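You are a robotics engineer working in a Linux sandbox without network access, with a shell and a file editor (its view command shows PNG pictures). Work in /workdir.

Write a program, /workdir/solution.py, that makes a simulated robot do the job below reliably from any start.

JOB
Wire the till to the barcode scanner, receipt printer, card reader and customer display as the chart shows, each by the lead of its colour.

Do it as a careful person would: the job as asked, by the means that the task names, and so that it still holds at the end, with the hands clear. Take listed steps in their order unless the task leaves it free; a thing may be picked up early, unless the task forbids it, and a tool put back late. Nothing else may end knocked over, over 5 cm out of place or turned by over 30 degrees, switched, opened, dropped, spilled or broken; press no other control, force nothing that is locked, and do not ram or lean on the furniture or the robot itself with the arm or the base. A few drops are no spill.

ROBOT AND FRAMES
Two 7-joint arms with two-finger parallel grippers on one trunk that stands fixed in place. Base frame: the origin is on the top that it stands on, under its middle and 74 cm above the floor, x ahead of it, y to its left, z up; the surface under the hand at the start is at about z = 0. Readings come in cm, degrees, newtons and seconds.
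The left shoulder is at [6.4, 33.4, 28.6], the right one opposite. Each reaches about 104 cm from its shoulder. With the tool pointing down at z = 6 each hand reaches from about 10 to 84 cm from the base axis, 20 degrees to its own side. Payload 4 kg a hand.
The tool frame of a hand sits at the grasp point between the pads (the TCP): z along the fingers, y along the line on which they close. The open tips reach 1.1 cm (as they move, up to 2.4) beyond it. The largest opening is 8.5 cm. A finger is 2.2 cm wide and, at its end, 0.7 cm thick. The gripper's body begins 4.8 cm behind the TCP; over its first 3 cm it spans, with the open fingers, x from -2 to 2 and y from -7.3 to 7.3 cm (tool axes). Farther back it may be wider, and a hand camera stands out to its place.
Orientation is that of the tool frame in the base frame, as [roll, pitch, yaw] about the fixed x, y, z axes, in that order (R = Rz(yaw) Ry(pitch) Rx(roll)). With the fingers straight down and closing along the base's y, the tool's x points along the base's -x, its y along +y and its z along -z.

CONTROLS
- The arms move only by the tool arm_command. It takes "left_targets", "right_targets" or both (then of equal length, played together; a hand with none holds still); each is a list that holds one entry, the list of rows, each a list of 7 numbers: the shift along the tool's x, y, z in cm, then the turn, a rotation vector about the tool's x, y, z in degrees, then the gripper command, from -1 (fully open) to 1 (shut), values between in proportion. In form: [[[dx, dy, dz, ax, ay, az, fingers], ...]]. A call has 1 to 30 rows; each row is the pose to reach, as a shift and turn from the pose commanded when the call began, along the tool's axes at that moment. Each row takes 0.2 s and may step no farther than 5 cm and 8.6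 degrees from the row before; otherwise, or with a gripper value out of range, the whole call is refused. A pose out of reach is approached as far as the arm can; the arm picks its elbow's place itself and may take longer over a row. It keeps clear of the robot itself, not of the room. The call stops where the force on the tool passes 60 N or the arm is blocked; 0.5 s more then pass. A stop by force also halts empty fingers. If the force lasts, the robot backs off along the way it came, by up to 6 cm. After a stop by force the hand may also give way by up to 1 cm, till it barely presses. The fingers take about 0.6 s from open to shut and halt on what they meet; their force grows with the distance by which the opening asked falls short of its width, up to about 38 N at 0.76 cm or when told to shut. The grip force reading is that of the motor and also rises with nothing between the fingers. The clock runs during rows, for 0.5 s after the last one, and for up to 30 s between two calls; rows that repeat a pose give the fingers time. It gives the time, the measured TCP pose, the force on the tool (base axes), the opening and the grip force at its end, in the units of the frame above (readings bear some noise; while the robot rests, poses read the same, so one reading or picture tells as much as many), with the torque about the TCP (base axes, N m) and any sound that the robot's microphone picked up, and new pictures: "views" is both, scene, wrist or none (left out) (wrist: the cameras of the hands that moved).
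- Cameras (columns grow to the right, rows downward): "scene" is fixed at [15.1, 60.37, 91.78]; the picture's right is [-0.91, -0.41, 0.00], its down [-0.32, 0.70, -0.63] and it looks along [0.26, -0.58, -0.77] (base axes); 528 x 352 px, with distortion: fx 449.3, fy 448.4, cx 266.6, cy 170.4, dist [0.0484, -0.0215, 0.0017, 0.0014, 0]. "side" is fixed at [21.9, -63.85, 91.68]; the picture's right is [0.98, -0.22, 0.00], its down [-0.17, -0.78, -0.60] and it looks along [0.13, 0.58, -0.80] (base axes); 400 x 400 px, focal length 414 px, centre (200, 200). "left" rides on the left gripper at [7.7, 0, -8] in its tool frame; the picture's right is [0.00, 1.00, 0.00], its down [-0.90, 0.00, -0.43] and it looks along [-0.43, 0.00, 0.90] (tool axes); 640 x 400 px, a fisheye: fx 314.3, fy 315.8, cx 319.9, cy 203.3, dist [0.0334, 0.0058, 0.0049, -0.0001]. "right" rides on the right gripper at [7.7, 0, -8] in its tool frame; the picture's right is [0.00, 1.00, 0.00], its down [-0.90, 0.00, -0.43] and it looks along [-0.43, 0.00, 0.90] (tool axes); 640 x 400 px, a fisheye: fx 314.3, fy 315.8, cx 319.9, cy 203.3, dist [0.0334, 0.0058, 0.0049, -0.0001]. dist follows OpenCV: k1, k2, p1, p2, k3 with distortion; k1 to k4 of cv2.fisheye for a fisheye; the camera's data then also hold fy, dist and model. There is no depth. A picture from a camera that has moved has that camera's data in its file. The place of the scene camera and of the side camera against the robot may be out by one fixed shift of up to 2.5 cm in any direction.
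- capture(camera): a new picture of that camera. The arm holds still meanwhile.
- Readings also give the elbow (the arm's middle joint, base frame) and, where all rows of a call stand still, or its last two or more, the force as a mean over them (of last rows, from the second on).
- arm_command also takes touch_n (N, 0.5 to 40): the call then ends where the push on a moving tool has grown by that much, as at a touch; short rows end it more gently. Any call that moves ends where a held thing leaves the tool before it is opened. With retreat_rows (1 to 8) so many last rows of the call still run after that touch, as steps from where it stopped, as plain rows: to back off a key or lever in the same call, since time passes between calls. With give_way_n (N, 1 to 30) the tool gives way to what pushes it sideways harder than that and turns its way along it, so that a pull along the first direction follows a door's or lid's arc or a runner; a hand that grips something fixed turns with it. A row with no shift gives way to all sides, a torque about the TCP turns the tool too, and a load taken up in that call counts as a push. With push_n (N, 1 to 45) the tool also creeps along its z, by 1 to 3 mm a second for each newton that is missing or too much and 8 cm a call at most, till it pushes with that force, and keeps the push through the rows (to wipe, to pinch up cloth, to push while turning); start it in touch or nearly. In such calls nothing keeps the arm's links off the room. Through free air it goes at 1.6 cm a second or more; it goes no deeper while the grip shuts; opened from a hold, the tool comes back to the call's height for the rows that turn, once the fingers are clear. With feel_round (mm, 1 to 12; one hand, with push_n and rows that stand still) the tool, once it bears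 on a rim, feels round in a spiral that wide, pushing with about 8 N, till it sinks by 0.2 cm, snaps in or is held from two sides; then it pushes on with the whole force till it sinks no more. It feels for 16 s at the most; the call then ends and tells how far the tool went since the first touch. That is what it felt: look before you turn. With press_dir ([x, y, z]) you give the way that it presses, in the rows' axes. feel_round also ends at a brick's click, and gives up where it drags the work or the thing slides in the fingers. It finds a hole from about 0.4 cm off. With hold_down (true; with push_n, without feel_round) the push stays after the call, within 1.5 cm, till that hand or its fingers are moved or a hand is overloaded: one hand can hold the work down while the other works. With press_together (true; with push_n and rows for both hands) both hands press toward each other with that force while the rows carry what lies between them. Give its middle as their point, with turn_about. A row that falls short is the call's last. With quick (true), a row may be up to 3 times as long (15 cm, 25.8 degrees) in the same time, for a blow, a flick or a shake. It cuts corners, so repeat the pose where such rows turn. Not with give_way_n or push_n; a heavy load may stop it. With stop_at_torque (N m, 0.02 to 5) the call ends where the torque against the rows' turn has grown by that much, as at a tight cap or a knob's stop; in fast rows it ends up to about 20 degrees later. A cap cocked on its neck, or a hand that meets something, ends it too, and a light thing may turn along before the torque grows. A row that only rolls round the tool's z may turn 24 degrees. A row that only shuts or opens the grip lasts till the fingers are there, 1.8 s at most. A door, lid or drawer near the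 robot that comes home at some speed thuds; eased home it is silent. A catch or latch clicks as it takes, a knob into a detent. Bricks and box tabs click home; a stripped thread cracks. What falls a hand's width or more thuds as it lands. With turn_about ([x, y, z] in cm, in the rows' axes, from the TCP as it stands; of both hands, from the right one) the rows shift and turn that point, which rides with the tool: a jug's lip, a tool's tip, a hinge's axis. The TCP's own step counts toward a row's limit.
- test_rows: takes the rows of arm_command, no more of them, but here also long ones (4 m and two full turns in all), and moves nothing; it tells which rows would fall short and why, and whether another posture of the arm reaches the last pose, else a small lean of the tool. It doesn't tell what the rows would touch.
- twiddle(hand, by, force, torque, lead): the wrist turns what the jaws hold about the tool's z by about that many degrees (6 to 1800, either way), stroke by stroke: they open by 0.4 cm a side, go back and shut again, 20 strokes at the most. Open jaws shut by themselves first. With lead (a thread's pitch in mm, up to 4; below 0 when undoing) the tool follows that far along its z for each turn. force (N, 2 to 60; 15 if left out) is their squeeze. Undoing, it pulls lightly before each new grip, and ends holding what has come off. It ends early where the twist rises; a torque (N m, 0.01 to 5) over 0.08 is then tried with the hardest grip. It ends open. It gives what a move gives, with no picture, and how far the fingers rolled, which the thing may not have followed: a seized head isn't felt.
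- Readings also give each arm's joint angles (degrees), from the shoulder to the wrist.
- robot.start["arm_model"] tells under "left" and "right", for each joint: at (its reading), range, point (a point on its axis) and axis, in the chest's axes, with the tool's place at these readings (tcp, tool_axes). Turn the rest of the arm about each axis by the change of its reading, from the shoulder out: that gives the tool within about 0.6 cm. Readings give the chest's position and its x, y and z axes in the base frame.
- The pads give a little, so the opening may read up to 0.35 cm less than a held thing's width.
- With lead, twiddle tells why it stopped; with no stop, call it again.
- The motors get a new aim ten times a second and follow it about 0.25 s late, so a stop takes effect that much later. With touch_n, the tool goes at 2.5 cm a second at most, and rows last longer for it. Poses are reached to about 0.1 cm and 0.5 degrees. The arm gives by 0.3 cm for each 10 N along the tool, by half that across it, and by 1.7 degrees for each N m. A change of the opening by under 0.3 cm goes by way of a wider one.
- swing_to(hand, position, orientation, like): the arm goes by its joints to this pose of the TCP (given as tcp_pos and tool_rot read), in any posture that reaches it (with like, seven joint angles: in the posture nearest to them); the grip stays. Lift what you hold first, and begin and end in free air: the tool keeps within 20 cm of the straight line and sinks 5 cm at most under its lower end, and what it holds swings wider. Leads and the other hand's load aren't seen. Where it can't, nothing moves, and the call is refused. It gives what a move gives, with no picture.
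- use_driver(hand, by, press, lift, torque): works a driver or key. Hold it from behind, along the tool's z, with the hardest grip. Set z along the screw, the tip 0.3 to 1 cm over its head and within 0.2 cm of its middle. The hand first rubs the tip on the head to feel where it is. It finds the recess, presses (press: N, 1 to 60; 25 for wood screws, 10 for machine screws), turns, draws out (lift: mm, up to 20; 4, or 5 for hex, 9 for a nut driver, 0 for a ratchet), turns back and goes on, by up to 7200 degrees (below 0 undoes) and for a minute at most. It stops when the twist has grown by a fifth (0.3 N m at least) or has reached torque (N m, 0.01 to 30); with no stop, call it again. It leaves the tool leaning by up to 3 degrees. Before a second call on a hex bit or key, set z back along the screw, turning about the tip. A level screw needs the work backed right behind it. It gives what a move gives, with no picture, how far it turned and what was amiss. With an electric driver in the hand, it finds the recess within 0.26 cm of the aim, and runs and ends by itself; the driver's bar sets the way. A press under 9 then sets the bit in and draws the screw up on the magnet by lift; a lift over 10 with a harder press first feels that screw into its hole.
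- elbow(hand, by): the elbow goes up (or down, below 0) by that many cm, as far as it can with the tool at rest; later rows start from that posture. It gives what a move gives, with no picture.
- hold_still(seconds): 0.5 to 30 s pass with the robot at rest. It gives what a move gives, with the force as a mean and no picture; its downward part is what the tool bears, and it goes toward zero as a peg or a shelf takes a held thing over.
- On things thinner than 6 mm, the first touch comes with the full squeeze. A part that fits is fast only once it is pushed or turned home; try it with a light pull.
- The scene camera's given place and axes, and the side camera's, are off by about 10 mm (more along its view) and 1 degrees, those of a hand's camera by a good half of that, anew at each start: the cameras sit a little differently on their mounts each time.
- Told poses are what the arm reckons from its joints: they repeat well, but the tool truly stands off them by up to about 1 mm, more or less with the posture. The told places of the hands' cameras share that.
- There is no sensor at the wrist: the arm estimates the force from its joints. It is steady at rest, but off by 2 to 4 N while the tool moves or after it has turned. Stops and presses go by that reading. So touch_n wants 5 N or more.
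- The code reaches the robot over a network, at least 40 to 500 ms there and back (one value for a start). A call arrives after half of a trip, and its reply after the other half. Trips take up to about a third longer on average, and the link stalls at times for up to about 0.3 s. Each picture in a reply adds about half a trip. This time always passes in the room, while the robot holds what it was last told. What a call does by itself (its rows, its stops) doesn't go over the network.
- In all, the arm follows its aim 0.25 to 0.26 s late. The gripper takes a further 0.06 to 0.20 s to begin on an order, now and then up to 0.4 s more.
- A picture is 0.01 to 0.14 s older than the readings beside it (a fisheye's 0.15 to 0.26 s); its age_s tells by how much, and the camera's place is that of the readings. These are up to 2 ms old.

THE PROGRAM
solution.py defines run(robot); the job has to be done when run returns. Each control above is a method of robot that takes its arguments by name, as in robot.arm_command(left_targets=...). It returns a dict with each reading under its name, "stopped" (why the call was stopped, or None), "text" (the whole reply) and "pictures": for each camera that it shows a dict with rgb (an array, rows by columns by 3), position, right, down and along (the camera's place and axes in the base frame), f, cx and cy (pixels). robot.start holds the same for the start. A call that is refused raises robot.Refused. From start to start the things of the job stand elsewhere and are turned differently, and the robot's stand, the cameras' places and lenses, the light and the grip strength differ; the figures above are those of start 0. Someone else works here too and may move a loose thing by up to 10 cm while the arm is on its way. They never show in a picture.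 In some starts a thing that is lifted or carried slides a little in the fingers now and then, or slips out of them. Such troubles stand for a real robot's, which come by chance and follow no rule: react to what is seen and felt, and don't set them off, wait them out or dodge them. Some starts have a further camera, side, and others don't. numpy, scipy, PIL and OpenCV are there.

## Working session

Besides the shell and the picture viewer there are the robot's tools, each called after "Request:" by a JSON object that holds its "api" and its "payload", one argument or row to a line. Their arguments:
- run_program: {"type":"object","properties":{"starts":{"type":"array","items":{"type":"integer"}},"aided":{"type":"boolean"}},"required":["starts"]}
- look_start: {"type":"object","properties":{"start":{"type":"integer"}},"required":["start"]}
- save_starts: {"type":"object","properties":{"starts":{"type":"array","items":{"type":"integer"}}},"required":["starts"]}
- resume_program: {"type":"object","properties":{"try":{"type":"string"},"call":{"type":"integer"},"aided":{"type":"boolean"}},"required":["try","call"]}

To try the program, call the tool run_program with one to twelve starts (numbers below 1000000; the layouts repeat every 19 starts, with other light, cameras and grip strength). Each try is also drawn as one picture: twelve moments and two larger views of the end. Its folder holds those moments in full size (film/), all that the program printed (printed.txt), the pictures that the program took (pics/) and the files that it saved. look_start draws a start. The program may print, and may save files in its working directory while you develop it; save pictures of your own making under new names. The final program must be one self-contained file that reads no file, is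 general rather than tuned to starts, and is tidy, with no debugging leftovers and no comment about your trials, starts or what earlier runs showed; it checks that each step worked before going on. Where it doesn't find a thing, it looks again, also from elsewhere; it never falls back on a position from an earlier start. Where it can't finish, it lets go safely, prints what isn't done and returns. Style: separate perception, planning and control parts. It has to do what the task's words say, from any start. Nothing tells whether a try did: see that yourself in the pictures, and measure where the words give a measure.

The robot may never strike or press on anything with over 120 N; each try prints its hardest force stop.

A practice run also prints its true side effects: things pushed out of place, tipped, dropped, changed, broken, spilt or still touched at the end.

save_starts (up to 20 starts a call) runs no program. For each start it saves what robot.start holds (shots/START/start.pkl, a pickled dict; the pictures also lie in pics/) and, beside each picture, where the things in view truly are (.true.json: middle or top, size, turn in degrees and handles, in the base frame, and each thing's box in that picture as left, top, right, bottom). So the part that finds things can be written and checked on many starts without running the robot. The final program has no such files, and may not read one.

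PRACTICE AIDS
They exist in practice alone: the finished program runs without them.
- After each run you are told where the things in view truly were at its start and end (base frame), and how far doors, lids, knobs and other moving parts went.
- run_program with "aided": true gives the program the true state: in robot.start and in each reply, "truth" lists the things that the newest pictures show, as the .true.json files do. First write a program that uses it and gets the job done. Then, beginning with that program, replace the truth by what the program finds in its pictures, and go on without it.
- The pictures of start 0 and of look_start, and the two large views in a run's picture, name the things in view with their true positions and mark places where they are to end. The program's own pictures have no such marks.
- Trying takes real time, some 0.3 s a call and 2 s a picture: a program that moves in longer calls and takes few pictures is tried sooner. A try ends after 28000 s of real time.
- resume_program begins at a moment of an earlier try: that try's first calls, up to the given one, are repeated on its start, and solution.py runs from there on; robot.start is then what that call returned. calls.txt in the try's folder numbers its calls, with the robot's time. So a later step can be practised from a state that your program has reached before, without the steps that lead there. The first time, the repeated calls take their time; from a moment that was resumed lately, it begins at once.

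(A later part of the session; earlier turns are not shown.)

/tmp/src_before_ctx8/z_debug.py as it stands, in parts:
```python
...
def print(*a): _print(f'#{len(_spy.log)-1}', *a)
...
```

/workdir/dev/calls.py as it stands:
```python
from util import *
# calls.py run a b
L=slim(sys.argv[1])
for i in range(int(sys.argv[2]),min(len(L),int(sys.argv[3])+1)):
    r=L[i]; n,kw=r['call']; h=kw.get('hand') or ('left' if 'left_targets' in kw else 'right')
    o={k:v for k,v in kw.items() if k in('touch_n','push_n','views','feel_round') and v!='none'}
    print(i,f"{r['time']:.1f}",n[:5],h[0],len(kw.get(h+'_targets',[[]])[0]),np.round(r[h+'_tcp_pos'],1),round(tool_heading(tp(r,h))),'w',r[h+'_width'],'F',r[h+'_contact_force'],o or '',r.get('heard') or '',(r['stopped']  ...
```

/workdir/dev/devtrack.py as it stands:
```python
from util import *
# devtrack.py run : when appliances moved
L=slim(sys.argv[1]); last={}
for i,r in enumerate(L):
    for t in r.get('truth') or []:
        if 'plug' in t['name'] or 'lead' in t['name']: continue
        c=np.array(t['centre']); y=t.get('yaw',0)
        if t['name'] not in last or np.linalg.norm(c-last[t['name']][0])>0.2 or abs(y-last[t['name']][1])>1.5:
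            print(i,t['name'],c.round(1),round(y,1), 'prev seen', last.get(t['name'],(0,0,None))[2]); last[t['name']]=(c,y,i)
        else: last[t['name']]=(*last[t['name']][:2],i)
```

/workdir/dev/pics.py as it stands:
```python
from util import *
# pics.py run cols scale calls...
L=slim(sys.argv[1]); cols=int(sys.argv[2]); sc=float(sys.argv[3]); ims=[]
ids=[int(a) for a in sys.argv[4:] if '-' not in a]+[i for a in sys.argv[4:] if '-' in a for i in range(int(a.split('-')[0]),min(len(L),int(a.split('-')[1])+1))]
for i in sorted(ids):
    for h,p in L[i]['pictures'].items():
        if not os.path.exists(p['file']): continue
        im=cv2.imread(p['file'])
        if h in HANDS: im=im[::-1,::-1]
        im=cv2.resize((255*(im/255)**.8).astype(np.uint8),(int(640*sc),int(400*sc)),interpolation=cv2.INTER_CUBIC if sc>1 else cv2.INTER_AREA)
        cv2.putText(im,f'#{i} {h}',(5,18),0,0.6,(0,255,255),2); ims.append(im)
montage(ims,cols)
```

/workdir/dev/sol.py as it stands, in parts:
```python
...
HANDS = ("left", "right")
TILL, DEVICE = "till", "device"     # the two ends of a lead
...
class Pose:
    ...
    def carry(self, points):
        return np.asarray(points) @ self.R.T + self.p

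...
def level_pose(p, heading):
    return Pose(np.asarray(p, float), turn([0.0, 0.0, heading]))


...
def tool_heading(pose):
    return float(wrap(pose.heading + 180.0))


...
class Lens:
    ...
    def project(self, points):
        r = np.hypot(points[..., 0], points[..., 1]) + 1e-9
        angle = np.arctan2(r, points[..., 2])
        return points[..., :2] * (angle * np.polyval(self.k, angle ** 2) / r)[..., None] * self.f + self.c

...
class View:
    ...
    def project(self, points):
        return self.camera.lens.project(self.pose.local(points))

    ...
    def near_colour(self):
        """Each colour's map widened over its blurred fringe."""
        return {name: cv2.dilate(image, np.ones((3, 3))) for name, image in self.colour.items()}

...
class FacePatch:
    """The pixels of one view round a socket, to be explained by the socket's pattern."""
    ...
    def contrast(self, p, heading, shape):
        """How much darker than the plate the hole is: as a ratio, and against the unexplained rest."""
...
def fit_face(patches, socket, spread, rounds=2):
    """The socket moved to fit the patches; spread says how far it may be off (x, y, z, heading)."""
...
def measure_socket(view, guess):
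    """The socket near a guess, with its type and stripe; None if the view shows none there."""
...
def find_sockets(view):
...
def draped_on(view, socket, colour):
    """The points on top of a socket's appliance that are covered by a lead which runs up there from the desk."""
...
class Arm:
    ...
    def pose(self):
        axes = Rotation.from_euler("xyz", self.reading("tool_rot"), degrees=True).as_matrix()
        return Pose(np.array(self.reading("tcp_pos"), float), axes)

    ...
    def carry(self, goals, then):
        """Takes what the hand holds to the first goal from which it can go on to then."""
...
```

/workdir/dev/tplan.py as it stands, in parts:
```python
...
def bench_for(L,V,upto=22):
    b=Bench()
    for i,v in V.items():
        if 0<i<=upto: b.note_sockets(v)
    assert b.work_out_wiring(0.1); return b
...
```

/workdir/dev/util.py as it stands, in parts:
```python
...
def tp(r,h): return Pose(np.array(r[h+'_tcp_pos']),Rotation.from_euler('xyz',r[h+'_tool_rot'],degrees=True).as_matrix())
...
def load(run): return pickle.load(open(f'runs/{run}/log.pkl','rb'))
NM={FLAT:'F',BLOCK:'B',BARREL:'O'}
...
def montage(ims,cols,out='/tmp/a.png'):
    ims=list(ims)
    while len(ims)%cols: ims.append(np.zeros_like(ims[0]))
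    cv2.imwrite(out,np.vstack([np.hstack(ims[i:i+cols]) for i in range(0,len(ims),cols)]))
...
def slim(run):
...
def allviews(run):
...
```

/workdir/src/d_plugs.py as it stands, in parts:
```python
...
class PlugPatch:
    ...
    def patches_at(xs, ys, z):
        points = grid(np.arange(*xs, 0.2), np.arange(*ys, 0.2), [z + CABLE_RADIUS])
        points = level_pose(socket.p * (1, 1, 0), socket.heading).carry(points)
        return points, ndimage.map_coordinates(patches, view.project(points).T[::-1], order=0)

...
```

```bash
cd /workdir; cat > /tmp/t.py <<'E'
import sys; sys.path.insert(0,'dev')
from util import *
from tplan import bench_for
L,V=allviews('20s59'); b=bench_for(L,V,37)
s=b.ports['green',TILL]
for i in (406,411,413):
    v=V[i]
    old=replace(s,p=np.array([37.66,7.79,2.83]))
    m=measure_socket(v,old); print(i, m and (m.p.round(2),round(m.error,2)))
    patch = FacePatch(v, old, (-2.1, 2.1), (-2.4, 1.42), v.free); print('  share',patch.share,len(patch.rays))
    so=fit_face([patch], old, np.array([2.0, 2.0, 0.03, 30.0])); print('  ',so.p.round(2),so.heading,patch.contrast(so.p,so.heading,so.shape))
    print('  ',[(q.p.round(2),NM[q.shape],q.stripe) for q in find_sockets(v)])
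print([ (t['name'] if 'name' in t else t) for t in L[420]['truth']][:3])
E
python /tmp/t.py; python dev/devtrack.py 20s59 | head -20
```

```text
wiring [3.1, 1.6]
406 None
  share 1.0 766
   [37.79  7.77  2.83] -45.35919169783632 (np.float64(1.6067078364794771), np.float64(-3.827764614351596))
   []
411 None
  share 0.8973277074542897 638
   [38.01  8.    2.83] -46.05927150679229 (np.float64(1.6692061291635987), np.float64(-4.201740007469771))
   []
413 None
  share 0.9328671328671329 667
   [37.54  7.57  2.84] -44.83874850905761 (np.float64(1.4781309242584595), np.float64(-3.2647411996030824))
   []
['red lead', 'red plug', 'red plug']
0 card reader [34.3 -7.4  4. ] -135.0 prev seen None
0 till [48.5  9.1  9.7] -136.0 prev seen None
0 barcode scanner [72.3 33.7  6.6] -135.0 prev seen None
0 customer display [ 24.7 -17.    7.3] -135.0 prev seen None
2 till roll [ 29.  -43.1   3.3] -110.0 prev seen None
4 receipt printer [65.1 23.3  4.7] -135.0 prev seen None
35 wiring chart [85.9 12.9 13.3] -134.0 prev seen None
64 till [48.7  9.1  9.7] -136.0 prev seen 63
135 till [48.8  8.9  9.7] -135.0 prev seen 134
395 barcode scanner [73.7 32.4  6.6] -134.0 prev seen 394
```

```bash
cd /workdir; python dev/calls.py 20s59 141 158; python dev/pics.py 20s59 2 0.9 66 110 139 141 150 161; grep -n "def trace_cable" -A42 src/d_plugs.py; grep -n "def cable_spots" -A28 src/d_plugs.py
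```

```text
141 359.7 arm_c r 2 [40.6 15.8 18. ] -157 w 2.36 F [2.3, -0.4, -0.4] {'views': 'wrist'}  
142 368.2 swing r 0 [43.7 15.8 18. ] -46 w 2.36 F [0.0, -1.7, -0.1]   
143 370.2 arm_c r 7 [43.6 15.8  5. ] -46 w 0.0 F [-1.3, -1.0, 0.1]   
144 372.1 arm_c r 9 [43.8 15.8  3.6] -46 w 0.0 F [-0.5, -1.9, 1.9] {'touch_n': 6.0}  stopped in row 6 (right hand): the force on the tool changed
145 375.6 arm_c r 13 [39.6 20.   2.9] -46 w 0.0 F [2.3, -0.2, -0.6] {'touch_n': 15.0}  
146 376.4 arm_c r 1 [39.8 19.7  2.8] -46 w 0.0 F [1.1, -1.2, -0.5]   
147 377.7 arm_c r 3 [39.8 19.7  8. ] -46 w 0.59 F [0.3, 0.5, -1.7]   
148 380.1 arm_c r 3 [39.8 19.9 18.1] -46 w 0.59 F [0.2, 0.1, -3.1]   
149 386.3 swing r 0 [37.9 18.8 18. ] -156 w 0.59 F [5.5, 1.7, 0.0]   
150 387.3 arm_c r 2 [37.9 18.8 18. ] -156 w 0.59 F [5.6, 1.7, -0.1] {'views': 'wrist'}  
151 391.3 swing r 0 [40.  14.6 18. ] -154 w 0.59 F [1.9, 3.1, -1.0]   
152 392.4 arm_c r 2 [39.9 14.7 18. ] -154 w 0.59 F [2.6, 3.1, -1.0] {'views': 'wrist'}  
153 400.9 swing r 0 [42.8 14.7 18. ] -46 w 0.59 F [1.4, -1.7, -2.8]   
154 403.3 arm_c r 7 [42.8 14.7  5.1] -46 w 0.0 F [1.7, -1.2, -0.5]   
155 405.2 arm_c r 9 [42.9 14.7  3.6] -46 w 0.0 F [0.2, 1.0, 0.3] {'touch_n': 6.0}  stopped in row 7 (right hand): the force on the tool changed
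156 408.7 arm_c r 13 [38.6 18.9  2.8] -46 w 0.0 F [-0.1, 0.1, -1.0] {'touch_n': 15.0}  
157 409.5 arm_c r 1 [38.9 18.6  2.9] -46 w 0.0 F [-0.1, -0.3, -0.9]   
158 410.8 arm_c r 3 [38.9 18.6  8. ] -46 w 0.59 F [0.5, 0.6, -1.5]   
318:def trace_cable(view, plug, length=20.0, step=0.5):
319-    """Level frames along the cable from the plug's boot on, x pointing back toward the plug."""
320-    point = plug.pose.carry((-plug.shape.length / 2 - BOOT[0], 0.0, 0.0)) * (1, 1, 0)
321-    heading, frames = plug.pose.heading, []
322-    evidence = np.maximum(np.minimum(view.colour[plug.colour], 1.0), 0.4 * np.minimum(view.any_colour, 1.0))
323-    bends, reaches = np.arange(-30.0, 31.0, 3.0), np.arange(0.3, 1.6, 0.2)
324-    for _ in range(int(length / step)):
325-        ways = np.array([ahead(heading + bend) for bend in bends])
326-        merit = view.sample(evidence, point + 0.3 * UP - reaches[:, None, None] * ways).mean(axis=0)
327-        best = np.argmax(ndimage.gaussian_filter1d(merit, 1.5) - 0.1 * (bends / 30.0) ** 2)
328-        if merit[best] < 0.35:
329-            break
330-        heading, point = heading + bends[best], point - step * ways[best]
331-        frames.append(level_pose(point, heading))
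332-    return frames
281:def cable_spots(view, colour):
282-    """Level frames about a centimetre apart on what shows of a cable, each twice, facing both ways."""
283-    plane = view.plane(0.3, 26.0, 0.1)
284-    flat = view.sample(np.minimum(view.colour[colour], 1.0) * view.free, plane)
285-    xx, xy, yy = (ndimage.gaussian_filter(flat, 2.0, order=order) for order in ((2, 0), (1, 1), (0, 2)))
286-    thick = cv2.dilate(blur(flat, 5.0), np.ones((11, 11))) > 0.75
287-    ridge = np.minimum(np.hypot(xx - yy, 2 * xy), -xx - yy) * ~thick
288-    spots = []
289-    while ridge.max() > 0.04:
290-        i, j = np.unravel_index(ridge.argmax(), ridge.shape)
291-        heading = np.degrees(np.arctan2(2 * xy[i, j], xx[i, j] - yy[i, j])) / 2
292-        spots += [level_pose(plane[i, j] * (1, 1, 0), heading + turned) for turned in (0.0, 180.0)]
293-        cv2.circle(ridge, (int(j), int(i)), 8, 0.0, -1)
294-    return spots
295-
296-
297-def cable_before(view, socket):
298-    """The colour of a lead whose cable runs close before the socket; None if there is none."""
299-    front = socket.face(0.0, 0.0) - 1.2 * ahead(socket.heading)
300-    front = view.pose.p + (front - view.pose.p) * view.pose.p[2] / (view.pose.p[2] - front[2])
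301-    near = [colour for colour in COLOURS for spot in cable_spots(view, colour) if np.linalg.norm(spot.p - front) < 2.2]
302-    return max(set(near), key=near.count) if len(near) > 4 else None
303-
304-
305-def draped_on(view, socket, colour):
306-    """The points on top of a socket's appliance that are covered by a lead which runs up there from the desk."""
307-    patches = cv2.connectedComponents((view.near_colour[colour] * view.free > 0.5).astype(np.uint8))[1]
308-
309-    def patches_at(xs, ys, z):
```

View /tmp/a.png

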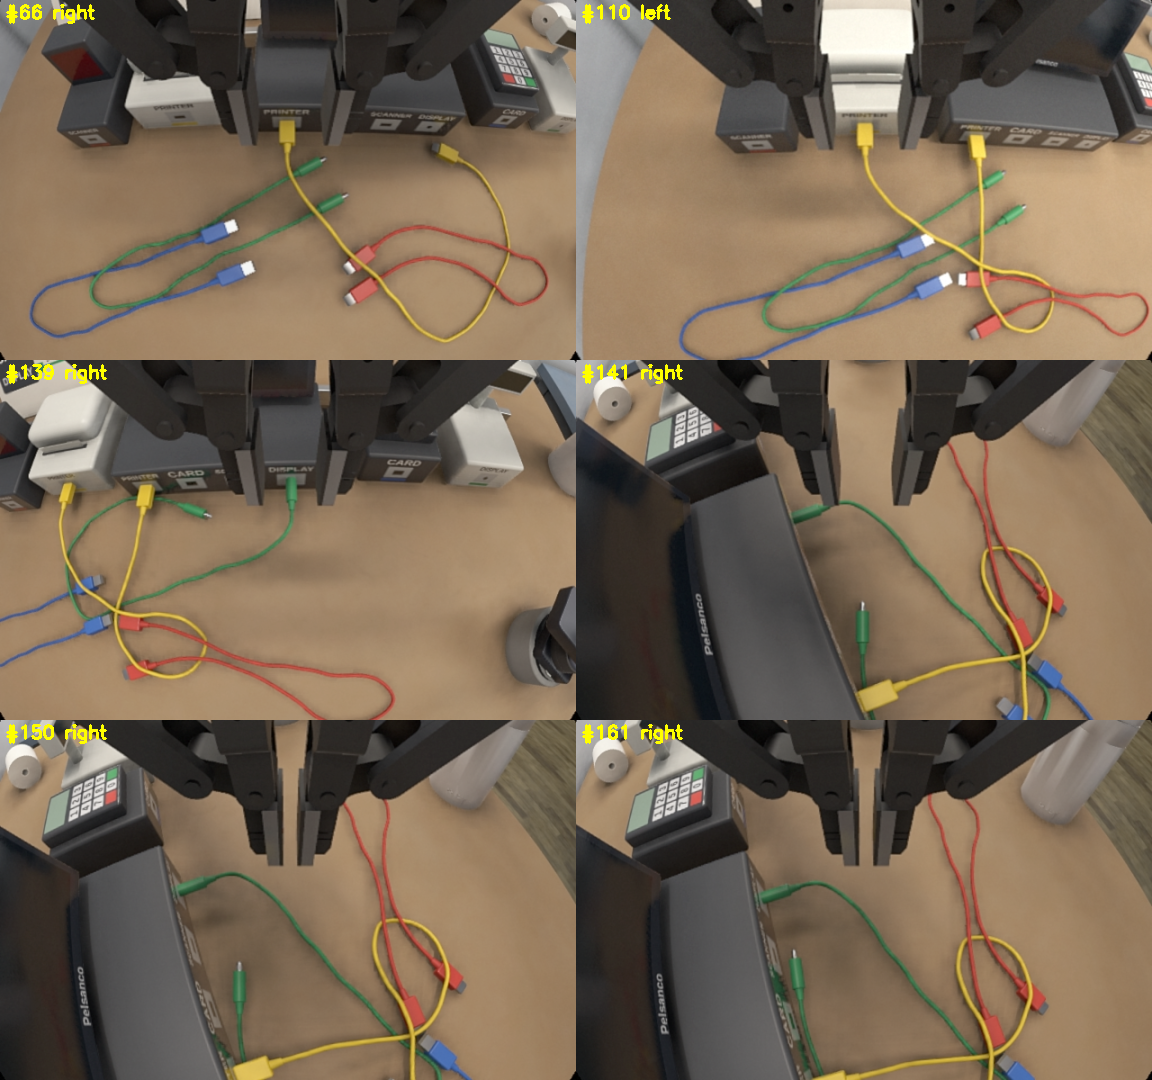

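```bash
cd /workdir; for s in 60 71; do echo == $s; tail -4 runs/020_start$s/printed.txt | cut -c1-160; ls runs/020_start$s; tail -2 runs/020_start$s/calls.txt | cut -c1-200; done; grep -H wall runs/020_start*/printed.txt; grep -H undrape runs/020*/printed.txt | cut -c1-200; echo; grep -n -B12 -A14 "shift 5.53" runs/020_start89/printed.txt | cut -c1-170; cat src/z_debug.py
```

```text
== 60
#233   SETBACK the right fingers came down on something
#234 ('yellow', 'device') [40.3 -0.4  0.6] 84 0.94 ('left', 6.8)
#243   shift 0.16 [39.8 -4.3  2.4] [33.9 -3.3  2.4] left 0.93
#247   grip [-3.9  0.  -3. ] 2.4 0.0 width 0.23
pics
printed.txt
solution.py
== 71
#244   shift 0.2 [22.8  8.4  2.4] [25.6  5.5  2.4] left 0.91
#257   grip [-5.9  0.1 -3. ] 1.6 0.07 width 0.32
#262 ('red', 'till') [21.3  9.5  0.6] 137 0.72 ('left', 5.1)
#271   grip [-0.3  0.   0. ] 3.3 0.0 width 1.71
pics
printed.txt
solution.py
runs/020_start58/printed.txt:wall 2758 cpu 190 sim 725.8 calls 333 pics 64
runs/020_start59/printed.txt:wall 3081 cpu 217 sim 1052.8 calls 421 pics 75
runs/020_start62/printed.txt:wall 2356 cpu 170 sim 584.4 calls 262 pics 55
runs/020_start63/printed.txt:wall 2476 cpu 180 sim 680.8 calls 278 pics 56
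runs/020_start64/printed.txt:wall 3060 cpu 179 sim 989.8 calls 424 pics 71
runs/020_start67/printed.txt:wall 2577 cpu 172 sim 786.4 calls 302 pics 62
runs/020_start68/printed.txt:wall 3313 cpu 280 sim 1211.8 calls 540 pics 104
runs/020_start79/printed.txt:wall 2652 cpu 176 sim 774.5 calls 341 pics 64
runs/020_start89/printed.txt:wall 3040 cpu 223 sim 969.3 calls 382 pics 67
runs/020_start94/printed.txt:wall 2781 cpu 190 sim 763.4 calls 341 pics 66
runs/020_start89/printed.txt:#47   undrape {'yellow': array([45.6518793 , -1.49527732,  6.3       ])}
runs/020_start94/printed.txt:#48   undrape {'yellow': array([ 46.8160485 , -11.48730985,   6.3       ])}

82-#287   grip [-0.4  0.  -0. ] 2.8 0.0 width 1.2
83-#291   sight True [42.95  1.3   2.72] 0.1 [42.93  1.29  2.74] 0.1
84-#294   slip [0.02 0.08] 1.2
85-#294   line up [ 0.1  -0.02 -0.    0.    0.   -0.  ]
86-      #297 arm_command snap None
87-#297   push {'push_n': 20.0} [-0.17 -0.03  0.02 -0.01  1.6   0.49] [-19.8, -0.8, 4.7] snap
88-#301   check ('green', 'till') -0.08
89-#301 ('green', 'device') [37.7 17.1  0.6] -137 0.93 ('right', 7.1)
90-#303   shift 0.16 [37.2 16.4  2.8] [31.7 22.2  2.8] right 0.95
91-#308   grip [1.2 0.  0. ] 1.95 0.14 width 1.2
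92-#314 ('green', 'device') [31.9 23.3  0.6] -102 0.72 ('right', 5.0)
93-#317   stale [(array([32.7, 22.8,  0.6]), -127, 0.93)]
94:#317   shift 5.53 [31.6  6.2  2.4] [33.7 -1.6  2.4] right 0.72
95-#321   grip [  16.9    3.2 -153.2] 1.6 5.64 width 0.2
96-#329 ('green', 'device') [38.9 22.4  0.6] -88 0.84 ('right', 6.6)
97-#331   shift 0.16 [38.7 26.9  2.4] [27.8 25.3  2.4] right 0.95
98-      #334 arm_command None stopped in row 9 (right hand): the force on the tool changed by as much as was asked; the commanded pose now lies on the row's line, as far
99-#334   SETBACK the right fingers came down on something
100-#335 ('green', 'device') [38.9 23.   0.6] -88 0.95 ('right', 5.0)
101-#337   rake 0.3 [40.4 23.   2.6] [36.4 23.   2.6] right 0.95
102-#343 ('green', 'device') [36.1 23.   0.6] -88 0.95 ('right', 5.5)
103-#352   grip [-0.4  0.  -0. ] 2.8 0.05 width 1.2
104-#357   sight True [ 39.59 -24.52   2.79] 5.3 [ 39.61 -24.55   2.79] 5.6
105-#360   slip [ 0.1  -0.28] 1.2
106-#360   line up [ 0.03 -0.01 -0.    0.    0.    0.  ]
107-#363   push {'push_n': 20.0} [ 2.32 -0.04 -0.01 -0.    0.2   0.23] [-3.9, 0.4, 2.1] 
108-      #364 arm_command snap None


import pickle as _pk, time as _t, traceback as _tb
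_run = run
class _Spy:
    def __init__(s, r):
        s.r = r; s.start = r.start; s.Refused = r.Refused; s.log = [s.slim(r.start, 'start', {})]
    def slim(s, rep, name, kw):
        d = {k: v for k, v in rep.items() if k != 'pictures'}
        d['pictures'] = {h: {k: v for k, v in p.items() if k != 'rgb'} for h, p in (rep.get('pictures') or {}).items()}
        d['call'] = (name, kw); d['wall'] = _t.time()
        return d
    def __getattr__(s, name):
        def f(**kw):
            rep = getattr(s.r, name)(**kw); s.log.append(s.slim(rep, name, kw))
            if rep.get('heard') or rep['stopped']: _print(f'      #{len(s.log)-1}', name, rep.get('heard'), rep['stopped'])
            return rep
        return f
_STATE = None
def _restore(job):
    S = _STATE; A = np.array
    for h, (pic, told, true, desk) in S['cams'].items():
        arm = job.rig.arms[h]
        arm.camera = Camera(Lens(pic), Pose(A(told[0]), A(told[1])), Pose(A(true[0]), A(true[1])), A(desk))
        arm.asked_opening = max(arm.opening, 2.5)
    for port, (p, heading) in S['ports'].items():
        job.bench.ports[port] = Socket(A(p), heading, SHAPES[port[0]], 0.1, np.zeros(2))
    job.bench.filled = set(S['filled'])
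    job.let_go()
_print = print
_spy = None
def print(*a): _print(f'#{len(_spy.log)-1}', *a)
def run(robot):
    global _spy
    np.set_printoptions(suppress=True, linewidth=200)
    _spy = _Spy(robot); t0 = _t.time()
    try:
        if _STATE: Wiring.survey = _restore
        _run(_spy)
    except Exception:
        _print(_tb.format_exc())
    _print('wall', round(_t.time() - t0), 'cpu', round(_t.process_time()), 'sim', _spy.log[-1]['time'], 'calls', len(_spy.log), 'pics', sum(len(r['pictures']) for r in _spy.log))
    _pk.dump(_spy.log, open('slim.pkl', 'wb'))tail: cannot open 'runs/020_start60/calls.txt' for reading: No such file or directory
tail: cannot open 'runs/020_start71/calls.txt' for reading: No such file or directory
```

```bash
cd /workdir; cat dev/tdrape.py | head -30; sed -n 305,317p src/d_plugs.py; cut -c1-150 runs/020_start79/printed.txt | sed -n 1,50p; python dev/pics.py 20s79 2 0.9 0-16
```

```text
from util import *
import sol
sol.print=lambda *a:None
for run in sys.argv[1:]:
    L,V=allviews(run); b=Bench()
    for i,v in V.items():
        if i>0 and not b.ports: b.note_sockets(v); b.row() and b.work_out_wiring(0.4)
    t=time.time(); b.note_drapes(); t=time.time()-t
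    print(run,'layout',int(run.split('s')[1])%19,{c:p.round() for c,p in b.drapes.items()},{c:sum(len(draped_on(v,s,c)) for s in b.ports.values() for v in {v for s in b.ports.values() for v in s.views}) for c in COLOURS},round(t,1),flush=True)
def draped_on(view, socket, colour):
    """The points on top of a socket's appliance that are covered by a lead which runs up there from the desk."""
    patches = cv2.connectedComponents((view.near_colour[colour] * view.free > 0.5).astype(np.uint8))[1]

    def patches_at(xs, ys, z):
        points = grid(np.arange(*xs, 0.2), np.arange(*ys, 0.2), [z + CABLE_RADIUS])
        points = level_pose(socket.p * (1, 1, 0), socket.heading).carry(points)
        return points, ndimage.map_coordinates(patches, view.project(points).T[::-1], order=0)

    top, on_top = patches_at((0.5, 9.0), (-3.0, 3.0), FRONT_HEIGHT)
    return top[(on_top > 0) & np.isin(on_top, patches_at((-10.0, -2.0), (-10.0, 10.0), 0.0)[1])]


#12 survey view [37.  7. 12.] 8 True
#21 survey view [37. 19. 12.] 8 True
#25 survey view [34. 32. 12.] 8 True
#35 survey view [37. 46. 12.] 8 True
#35 wiring [3.64, 2.21]
#35 ('red', 'till') [42.87  7.1   2.8 ] 0.2 0.05
#35 ('red', 'device') [42.89 45.97  2.78] 0.1 0.06
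#35 ('yellow', 'till') [42.87 18.71  2.8 ] 0.2 0.05
#35 ('yellow', 'device') [40.27 32.84  2.79] 3.4 0.04
#35 ('blue', 'till') [42.87 12.92  2.79] 0.2 0.07
#35 ('blue', 'device') [ 40.71 -11.27   2.8 ] -6.7 0.1
#35 ('green', 'till') [42.95  1.23  2.78] 0.2 0.06
#35 ('green', 'device') [ 40.9  -25.     2.79] -4.3 0.09
#35 ('yellow', 'till') [35.7 -1.8  0.6] 86 0.91 ('left', 6.7)
#46   grip [-0.4  0.   0. ] 3.3 0.0 width 1.73
#50   sight True [42.87 18.71  2.8 ] 0.2 [42.88 18.7   2.8 ] 0.2
#53   slip [-0.07  1.82] 1.73
#53   line up [ 0.02 -0.05 -0.    0.    0.    0.  ]
      #56 arm_command snap None
#56   push {'push_n': 20.0} [-0.09  0.01  0.03  0.3   1.5  -0.23] [-21.1, -3.3, 8.6] snap
#60   check ('yellow', 'till') -0.02
#60 ('yellow', 'device') [40.7 -0.9  0.6] 25 0.91 ('left', 5.1)
#68   grip [-1.  0. -0.] 3.3 0.0 width 1.73
#73   sight True [40.27 32.84  2.79] 3.4 [40.29 32.84  2.8 ] 3.3
#76   slip [-0.06  0.01] 1.73
#76   line up [ 0.07 -0.02 -0.    0.    0.    0.  ]
      #79 arm_command snap None
#79   push {'push_n': 20.0} [-0.    0.02 -0.06  0.2   0.8  -0.34] [-17.0, -1.4, 6.1] snap
#83   check ('yellow', 'device') -0.01
#83 ('blue', 'till') [30.6 31.8  0.7] -81 0.92 ('right', 5.5)
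#98   grip [-1.3  0.  -0. ] 3.2 0.07 width 1.61
#100   SETBACK the right hand was held up on its way
#105 ('red', 'till') [29.4  6.6  0.6] 92 0.91 ('left', 4.9)
#123   grip [-0.4  0.   0. ] 3.3 0.0 width 1.73
#127   sight True [42.87  7.1   2.8 ] 0.2 [42.88  7.11  2.8 ] 0.2
#130   slip [0.04 0.86] 1.68
#130   line up [ 0.03  0.01 -0.    0.    0.   -0.  ]
      #133 arm_command snap None
#133   push {'push_n': 20.0} [ 0.04 -0.01  0.02  0.3   1.1  -0.43] [-19.8, 1.1, 7.3] snap
#137   check ('red', 'till') 0.0
#137 ('red', 'device') [24.4  6.9  0.6] 77 0.94 ('left', 8.7)
#145   grip [-0.3  0.   0. ] 3.3 0.0 width 1.68
#151   sight True [42.89 45.97  2.78] 0.1 [42.91 45.99  2.79] 0.2
#154   slip [0.02 0.54] 1.68
#154   line up [ 0.04 -0.   -0.    0.    0.    0.  ]
      #157 arm_command snap None
#157   push {'push_n': 20.0} [ 0.05  0.02  0.04 -0.1   1.5  -0.06] [-20.7, -1.2, 8.9] snap
#161   check ('red', 'device') 0.02
#161 ('green', 'till') [35.5 15.3  0.6] -112 0.93 ('right', 5.3)
#173   grip [-0.3  0.  -0. ] 2.8 0.0 width 1.2
```

View /tmp/a.png

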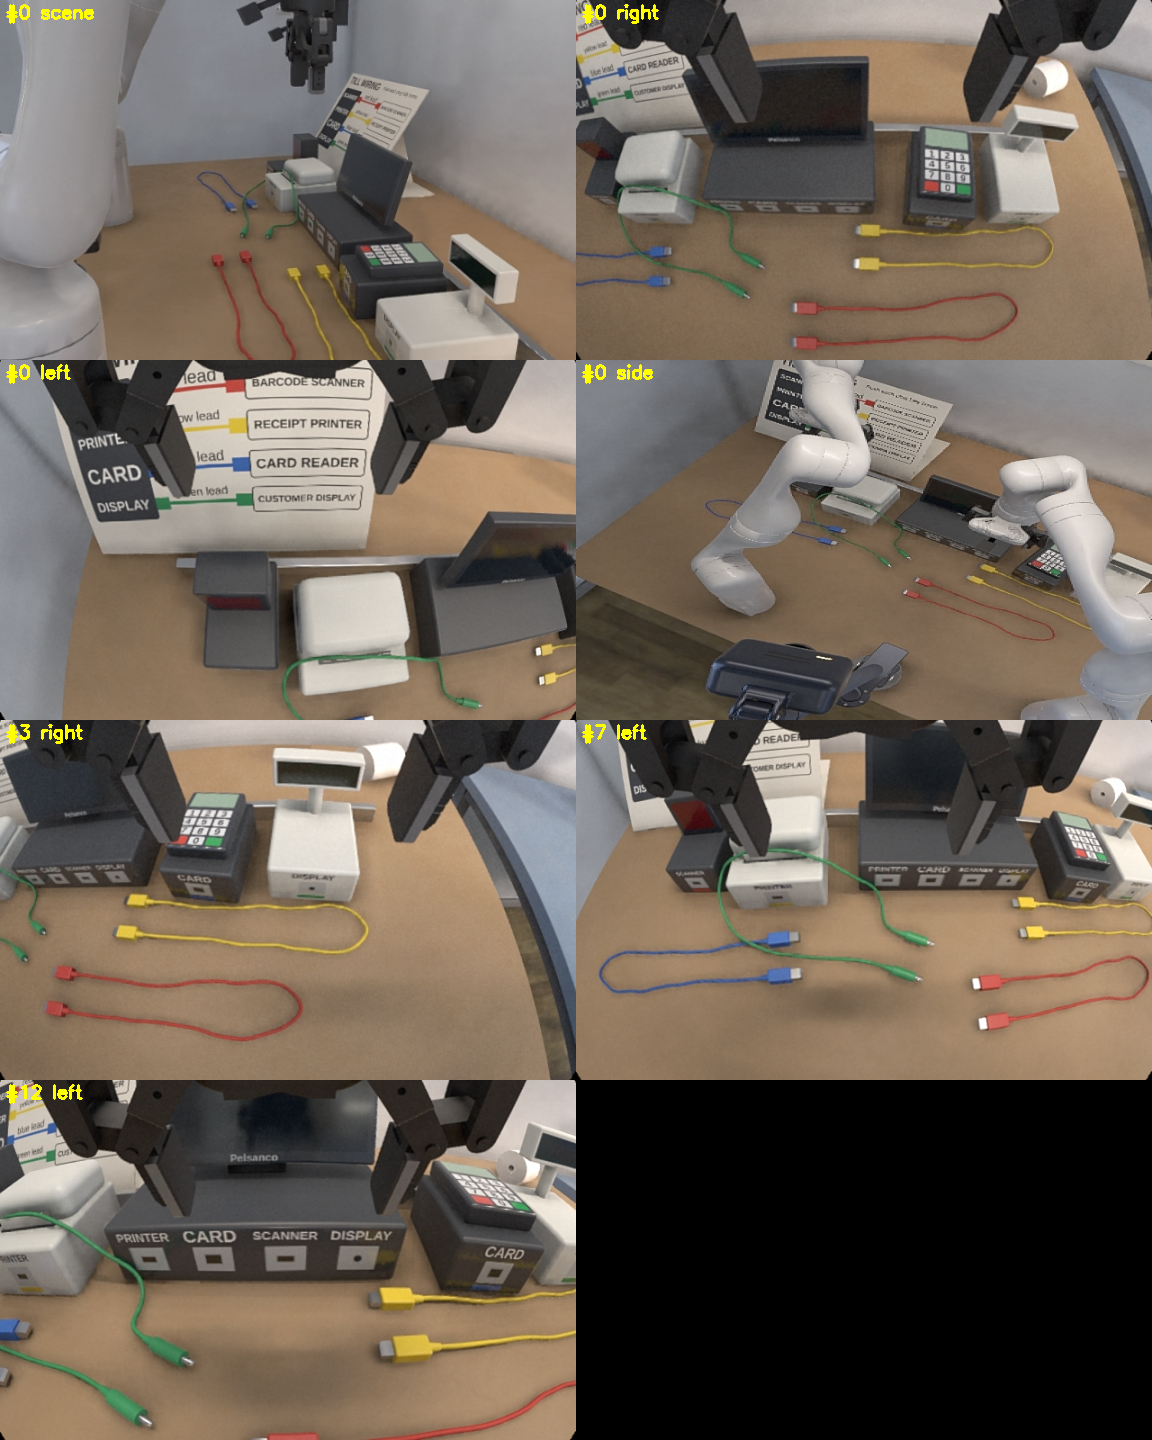

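```bash
cd /workdir; python dev/tdrape.py 20s79 20s89 20s94; python dev/calls.py 20s79 94 104; ls -d runs/*_start{3,22,41,60,79}; cat > /tmp/t.py <<'E'
import sys; sys.path.insert(0,'dev')
from util import *
from tplan import bench_for
L,V=allviews('20s79'); b=bench_for(L,V,35)
s=b.ports['yellow',DEVICE]; ims=[]
for i in (7,21,25,35):
    v=V[i]; m=(v.near_colour['green']*v.free>0.5)
    im=v.rgb[...,::-1].astype(np.uint8).copy(); im[m]=(255,0,255)
    print(i,len(draped_on(v,s,'green')), any(v is w for q in b.ports.values() for w in q.views))
    ims.append(im[::-1,::-1])
montage(ims,2)
E
python /tmp/t.py
```

```text
20s79 layout 3 {} {'red': 0, 'yellow': 0, 'blue': 0, 'green': 0} 0.2
20s89 layout 13 {'yellow': array([45., -1.,  6.])} {'red': 0, 'yellow': 106, 'blue': 0, 'green': 0} 0.1
20s94 layout 18 {'yellow': array([ 47., -11.,   6.])} {'red': 0, 'yellow': 107, 'blue': 0, 'green': 0} 0.1
94 214.3 arm_c r 2 [30.4 33.3  8.5] -81 w 3.15 F [-1.1, -0.4, 9.1] {'views': 'wrist'}  
95 215.8 arm_c r 3 [30.4 33.2  5.8] -81 w 3.15 F [-1.0, -1.0, 8.9]   
96 218.2 arm_c r 9 [30.4 33.3  2.6] -82 w 3.15 F [-1.4, 0.6, -0.9] {'touch_n': 10.0}  
97 219.2 arm_c r 1 [30.4 33.3  2.6] -82 w 1.61 F [-1.1, 0.8, -0.8]   
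98 220.2 arm_c r 1 [30.4 33.3  2.6] -82 w 1.61 F [-1.2, 0.8, -0.8]   
99 221.8 arm_c r 5 [30.  36.3  3.8] -82 w 1.61 F [0.7, -1.9, -0.6]   
100 224.3 arm_c r 5 [29.9 36.1  7.9] -82 w 1.61 F [1.0, 0.2, -1.7]   
101 225.6 arm_c r 3 [29.8 35.9 10.1] -82 w 1.61 F [0.0, 0.7, -2.8]   
102 226.7 arm_c r 2 [29.8 35.9 10.1] -82 w 1.61 F [0.0, 0.7, -2.5] {'views': 'wrist'}  
103 232.1 arm_c r 10 [29.9 35.9  2.7] -82 w 1.61 F [-0.1, -1.0, 2.5] {'touch_n': 8.0}  
104 233.1 arm_c r 1 [29.9 35.9  2.7] -82 w 2.81 F [-0.3, -1.1, 2.4]   
runs/009_start22
runs/015_start41
runs/020_start60
runs/020_start79
wiring [3.65, 2.19]
7 0 True
21 0 True
25 0 True
35 0 Truels: cannot access 'runs/*_start3': No such file or directory
```

View /tmp/a.png

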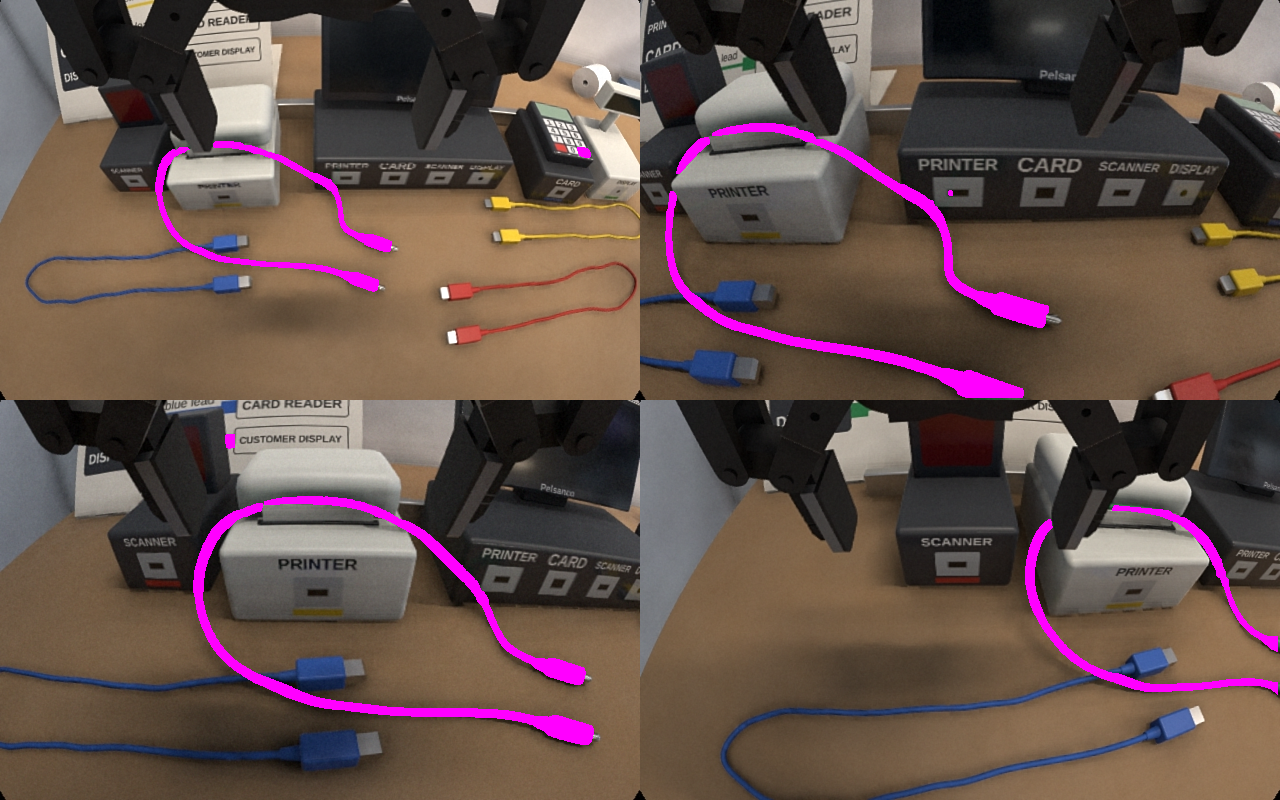

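```bash
cd /workdir; cat > /tmp/t.py <<'E'
import sys; sys.path.insert(0,'dev')
from util import *
from tplan import bench_for
L,V=allviews('20s79'); b=bench_for(L,V,35)
s=b.ports['yellow',DEVICE]; print(s.p,s.heading)
v=V[25]; print(v.pose.p)
patches = cv2.connectedComponents((v.near_colour['green'] * v.free > 0.5).astype(np.uint8))[1]
for x in np.arange(0,16,1.):
    pts=level_pose(s.p*(1,1,0),s.heading).carry([[x,0,6.3]])
    print(x, v.project(pts).round(), ndimage.map_coordinates(patches, v.project(pts).T[::-1], order=0))
print([t for t in L[25]['truth'] if 'green lead' in str(t.get('name'))])
E
python /tmp/t.py; python dev/tdrape.py 15s41 9s22
```

```text
wiring [3.65, 2.19]
[40.27972388 32.8330348   2.79499242] 3.2884694351342203
[24.33710046 31.81753411 15.70222899]
0.0 [[322. 254.]] [0]
1.0 [[322. 262.]] [0]
2.0 [[322. 270.]] [0]
3.0 [[321. 276.]] [0]
4.0 [[321. 283.]] [0]
5.0 [[321. 289.]] [0]
6.0 [[321. 294.]] [0]
7.0 [[321. 299.]] [2]
8.0 [[321. 304.]] [0]
9.0 [[321. 308.]] [0]
10.0 [[321. 312.]] [0]
11.0 [[321. 316.]] [0]
12.0 [[321. 320.]] [0]
13.0 [[321. 323.]] [0]
14.0 [[321. 326.]] [0]
15.0 [[321. 329.]] [0]
[{'name': 'green lead', 'centre': [39.0, 29.7, 2.9], 'corners': [[42.1, 19.8, 0.8], [43.5, 40.0, 5.7], [37.0, 39.3, 1.7], [32.0, 19.2, 0.6]], 'top_z': 7.6}]
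15s41 layout 3 {'green': array([45., 33.,  6.])} {'red': 0, 'yellow': 0, 'blue': 0, 'green': 144} 0.1
9s22 layout 3 {} {'red': 0, 'yellow': 0, 'blue': 0, 'green': 0} 0.1
```

```bash
cd /workdir; cp -r src /tmp/src_before_ctx9; python - <<'E'
import re
p='src/d_plugs.py'; s=open(p).read()
s=s.replace("patches_at((-10.0, -2.0), (-10.0, 10.0), 0.0)","patches_at((-10.0, -2.0), (-20.0, 20.0), 0.0)")
open(p,'w').write(s)
E
dev/build.sh; timeout 570 python dev/tdrape.py 20s79 9s22 20s89 20s94 20s58 20s59 20s62 20s63 20s64 20s67 20s68
```

```text
20s79 layout 3 {'green': array([46., 33.,  6.])} {'red': 0, 'yellow': 0, 'blue': 0, 'green': 286} 0.2
9s22 layout 3 {'green': array([45., 32.,  6.])} {'red': 0, 'yellow': 0, 'blue': 0, 'green': 132} 0.1
20s89 layout 13 {'yellow': array([48., -8.,  6.])} {'red': 0, 'yellow': 207, 'blue': 0, 'green': 0} 0.1
20s94 layout 18 {'yellow': array([ 47., -11.,   6.])} {'red': 0, 'yellow': 107, 'blue': 0, 'green': 0} 0.1
20s58 layout 1 {} {'red': 0, 'yellow': 0, 'blue': 0, 'green': 0} 0.1
20s59 layout 2 {} {'red': 0, 'yellow': 0, 'blue': 0, 'green': 0} 0.1
20s62 layout 5 {} {'red': 0, 'yellow': 0, 'blue': 0, 'green': 0} 0.2
20s63 layout 6 {} {'red': 0, 'yellow': 0, 'blue': 0, 'green': 0} 0.1
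20s64 layout 7 {} {'red': 0, 'yellow': 0, 'blue': 0, 'green': 0} 0.2
20s67 layout 10 {} {'red': 0, 'yellow': 0, 'blue': 0, 'green': 0} 0.2
20s68 layout 11 {} {'red': 0, 'yellow': 0, 'blue': 0, 'green': 0} 0.2
```

```bash
cd /workdir; python - <<'E'
import sys; sys.path.insert(0,'dev')
from util import *
import glob
# all calls where the arm fell short
for d in sorted(glob.glob('runs/0[12]*_start*')):
    if not os.path.exists(d+'/slim.pkl') or int(d[5:8])<15: continue
    L=pickle.load(open(d+'/slim.pkl','rb')); last=None
    for i,r in enumerate(L):
        for h in HANDS:
            k=[k for k in r if k.startswith(h+' hand out of reach')]
            if k and (last is None or i-last>6):
                p=np.array(r[h+'_tcp_pos']); e=np.array(r[h+'_elbow'])
                print(d[5:],i,h,p,round(tool_heading(tp(r,h))),'el',e,'j',np.round(r[h+'_joint angles']),str(r[k[0]])[:110])
            if k: last=i
E
```

```text
015_start45 304 right [35.71 30.73 16.32] 2 el [24.48  3.1  39.8 ] j [ 64.  74.   6.   2. -10. 105. 118.] row 3 (row 3: joint 4 at its end (1 is at the shoulder); short by 3.4 cm and 2.0 degrees)
015_start48 148 right [14.45 22.74  3.41] -96 el [14.38 -1.19 54.81] j [ 76.  52. -10.  80.  10.  49.  -4.] row 3 (row 3: the arm would meet the robot's body; short by 0.5 cm and 0.0 degrees)
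015_start48 170 right [14.29 21.35 10.72] -96 el [13.5 -4.9 59. ] j [76. 44. -9. 80.  8. 56. -3.] row 5 (row 5: the arm would meet the other arm; short by 0.8 cm and 0.0 degrees)
015_start49 106 right [20.61  1.26 40.38] -116 el [  8.18 -13.29  65.71] j [ 85.  28.  15.  61.  10. 119.   1.] row 1 (row 1: joint 6 at its end (1 is at the shoulder); short by 0.6 cm and 0.0 degrees)
015_start49 349 right [18.24 32.71  4.82] -112 el [16.02  3.51 47.  ] j [ 76.  64. -11.  48.  11.  69. -16.] row 4 (row 4: the arm would meet the robot's body; short by 0.7 cm and 0.0 degrees)
015_start49 383 right [29.95 34.72 13.94] -79 el [20.3   5.2  38.81] j [ 70.  76. -10.   3.  10. 101.  30.] row 3 (row 3: joint 4 at its end (1 is at the shoulder); short by 1.1 cm and 0.0 degrees)
015_start49 702 right [18.02 34.31 17.95] -113 el [13.1   3.31 48.7 ] j [ 80.  62.  -0.  28.   0.  90. -12.] row 1 (row 1: the arm would meet the other arm; short by 1.8 cm and 2.0 degrees)
015_start52 291 right [30.89 33.96 15.85] -45 el [21.01  4.72 39.6 ] j [ 69.  75. -26.   2.  26. 102.  65.] row 4 (row 4: joint 4 at its end (1 is at the shoulder); short by 2.1 cm and 0.0 degrees)
015_start52 438 right [ 12.61 -21.34  21.75] -53 el [ 22.9  -53.19  61.41] j [ -46.   39. -134.  139. -155.  -67. -156.] row 3 (row 3: the arm would meet the robot's body; short by 0.6 cm and 1.0 degrees)
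020_start67 234 right [17.03 26.28  5.93] -83 el [14.87 -0.2  53.39] j [76. 54. -8. 68.  7. 58. 13.] row 6 (row 6: the arm would meet the robot's body; short by 0.8 cm and 0.0 degrees)
020_start68 283 right [33.42 33.46 13.91] -161 el [22.2   4.6  38.38] j [ 68.  76.  -0.   2.   0. 102. -48.] row 3 (row 3: joint 4 at its end (1 is at the shoulder); short by 1.1 cm and 0.0 degrees)
020_start68 343 right [18.74 30.81  5.51] -83 el [15.3   2.39 49.3 ] j [76. 61. -7. 54.  7. 66. 14.] row 7 (row 7: the arm would meet the robot's body; short by 0.5 cm and 0.0 degrees)
020_start79 100 right [29.9  36.07  7.9 ] -82 el [20.1   6.09 35.01] j [71. 81.  0.  2.  0. 96. 27.] row 3 (row 3: joint 4 at its end (1 is at the shoulder); short by 0.9 cm and 0.0 degrees)
```

```bash
cd /workdir; cat dev/moved.py | head -30; python dev/moved.py 015 016 017 018 019 020 2>&1 | tail -50
```

```text
import pickle,glob,numpy as np,sys
for f in sorted(sum([glob.glob(f'runs/{a}*/slim.pkl') for a in sys.argv[1:]],[])):
    L=pickle.load(open(f,'rb')); first={}; last={}
    for r in L:
        for t in r.get('truth') or []:
            if 'plug' in t['name'] or 'lead' in t['name']: continue
            first.setdefault(t['name'],t); last[t['name']]=t
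    print(f[5:16],'; '.join(f"{n.split()[-1]} {np.linalg.norm(np.subtract(last[n]['centre'],first[n]['centre'])):.1f}/{last[n].get('yaw',0)-first[n].get('yaw',0):.0f}" for n in first if np.linalg.norm(np.subtract(last[n]['centre'],first[n]['centre']))>0.15))
015_start41 reader 1.8/1; display 1.6/1; printer 3.0/22
015_start43 scanner 3.0/0; reader 1.9/0; display 1.6/-1
015_start45 reader 2.9/-1; printer 0.3/0; display 1.7/0
015_start46 reader 2.5/0; display 1.8/0
015_start47 printer 1.1/0
015_start48 scanner 3.3/1; display 2.0/-1
015_start49 scanner 1.8/1
015_start51 display 2.9/0; scanner 1.6/0
015_start52 reader 1.2/0; display 0.4/-3; printer 0.3/0; scanner 1.8/0
015_start56 reader 3.3/-1; display 2.1/0
015_start70 scanner 3.2/-1; display 2.9/0
015_start75 reader 3.3/-1; display 2.2/-1
016_start49 
017_start49 
018_start45 
019_start45 
020_start58 scanner 2.8/-1
020_start59 till 0.4/1; scanner 1.9/1
020_start62 scanner 1.2/0; reader 2.7/2; display 1.6/-1
020_start63 reader 2.1/2; till 0.4/2; display 2.1/0; printer 0.2/0
020_start64 reader 2.9/-1; display 1.7/0
020_start67 scanner 1.8/1; display 1.9/0
020_start68 display 2.8/1; scanner 2.6/18
020_start79 reader 1.8/0; display 1.8/1
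020_start89 scanner 3.2/-1; display 2.9/0
020_start94 reader 1.4/0; display 1.3/0
```

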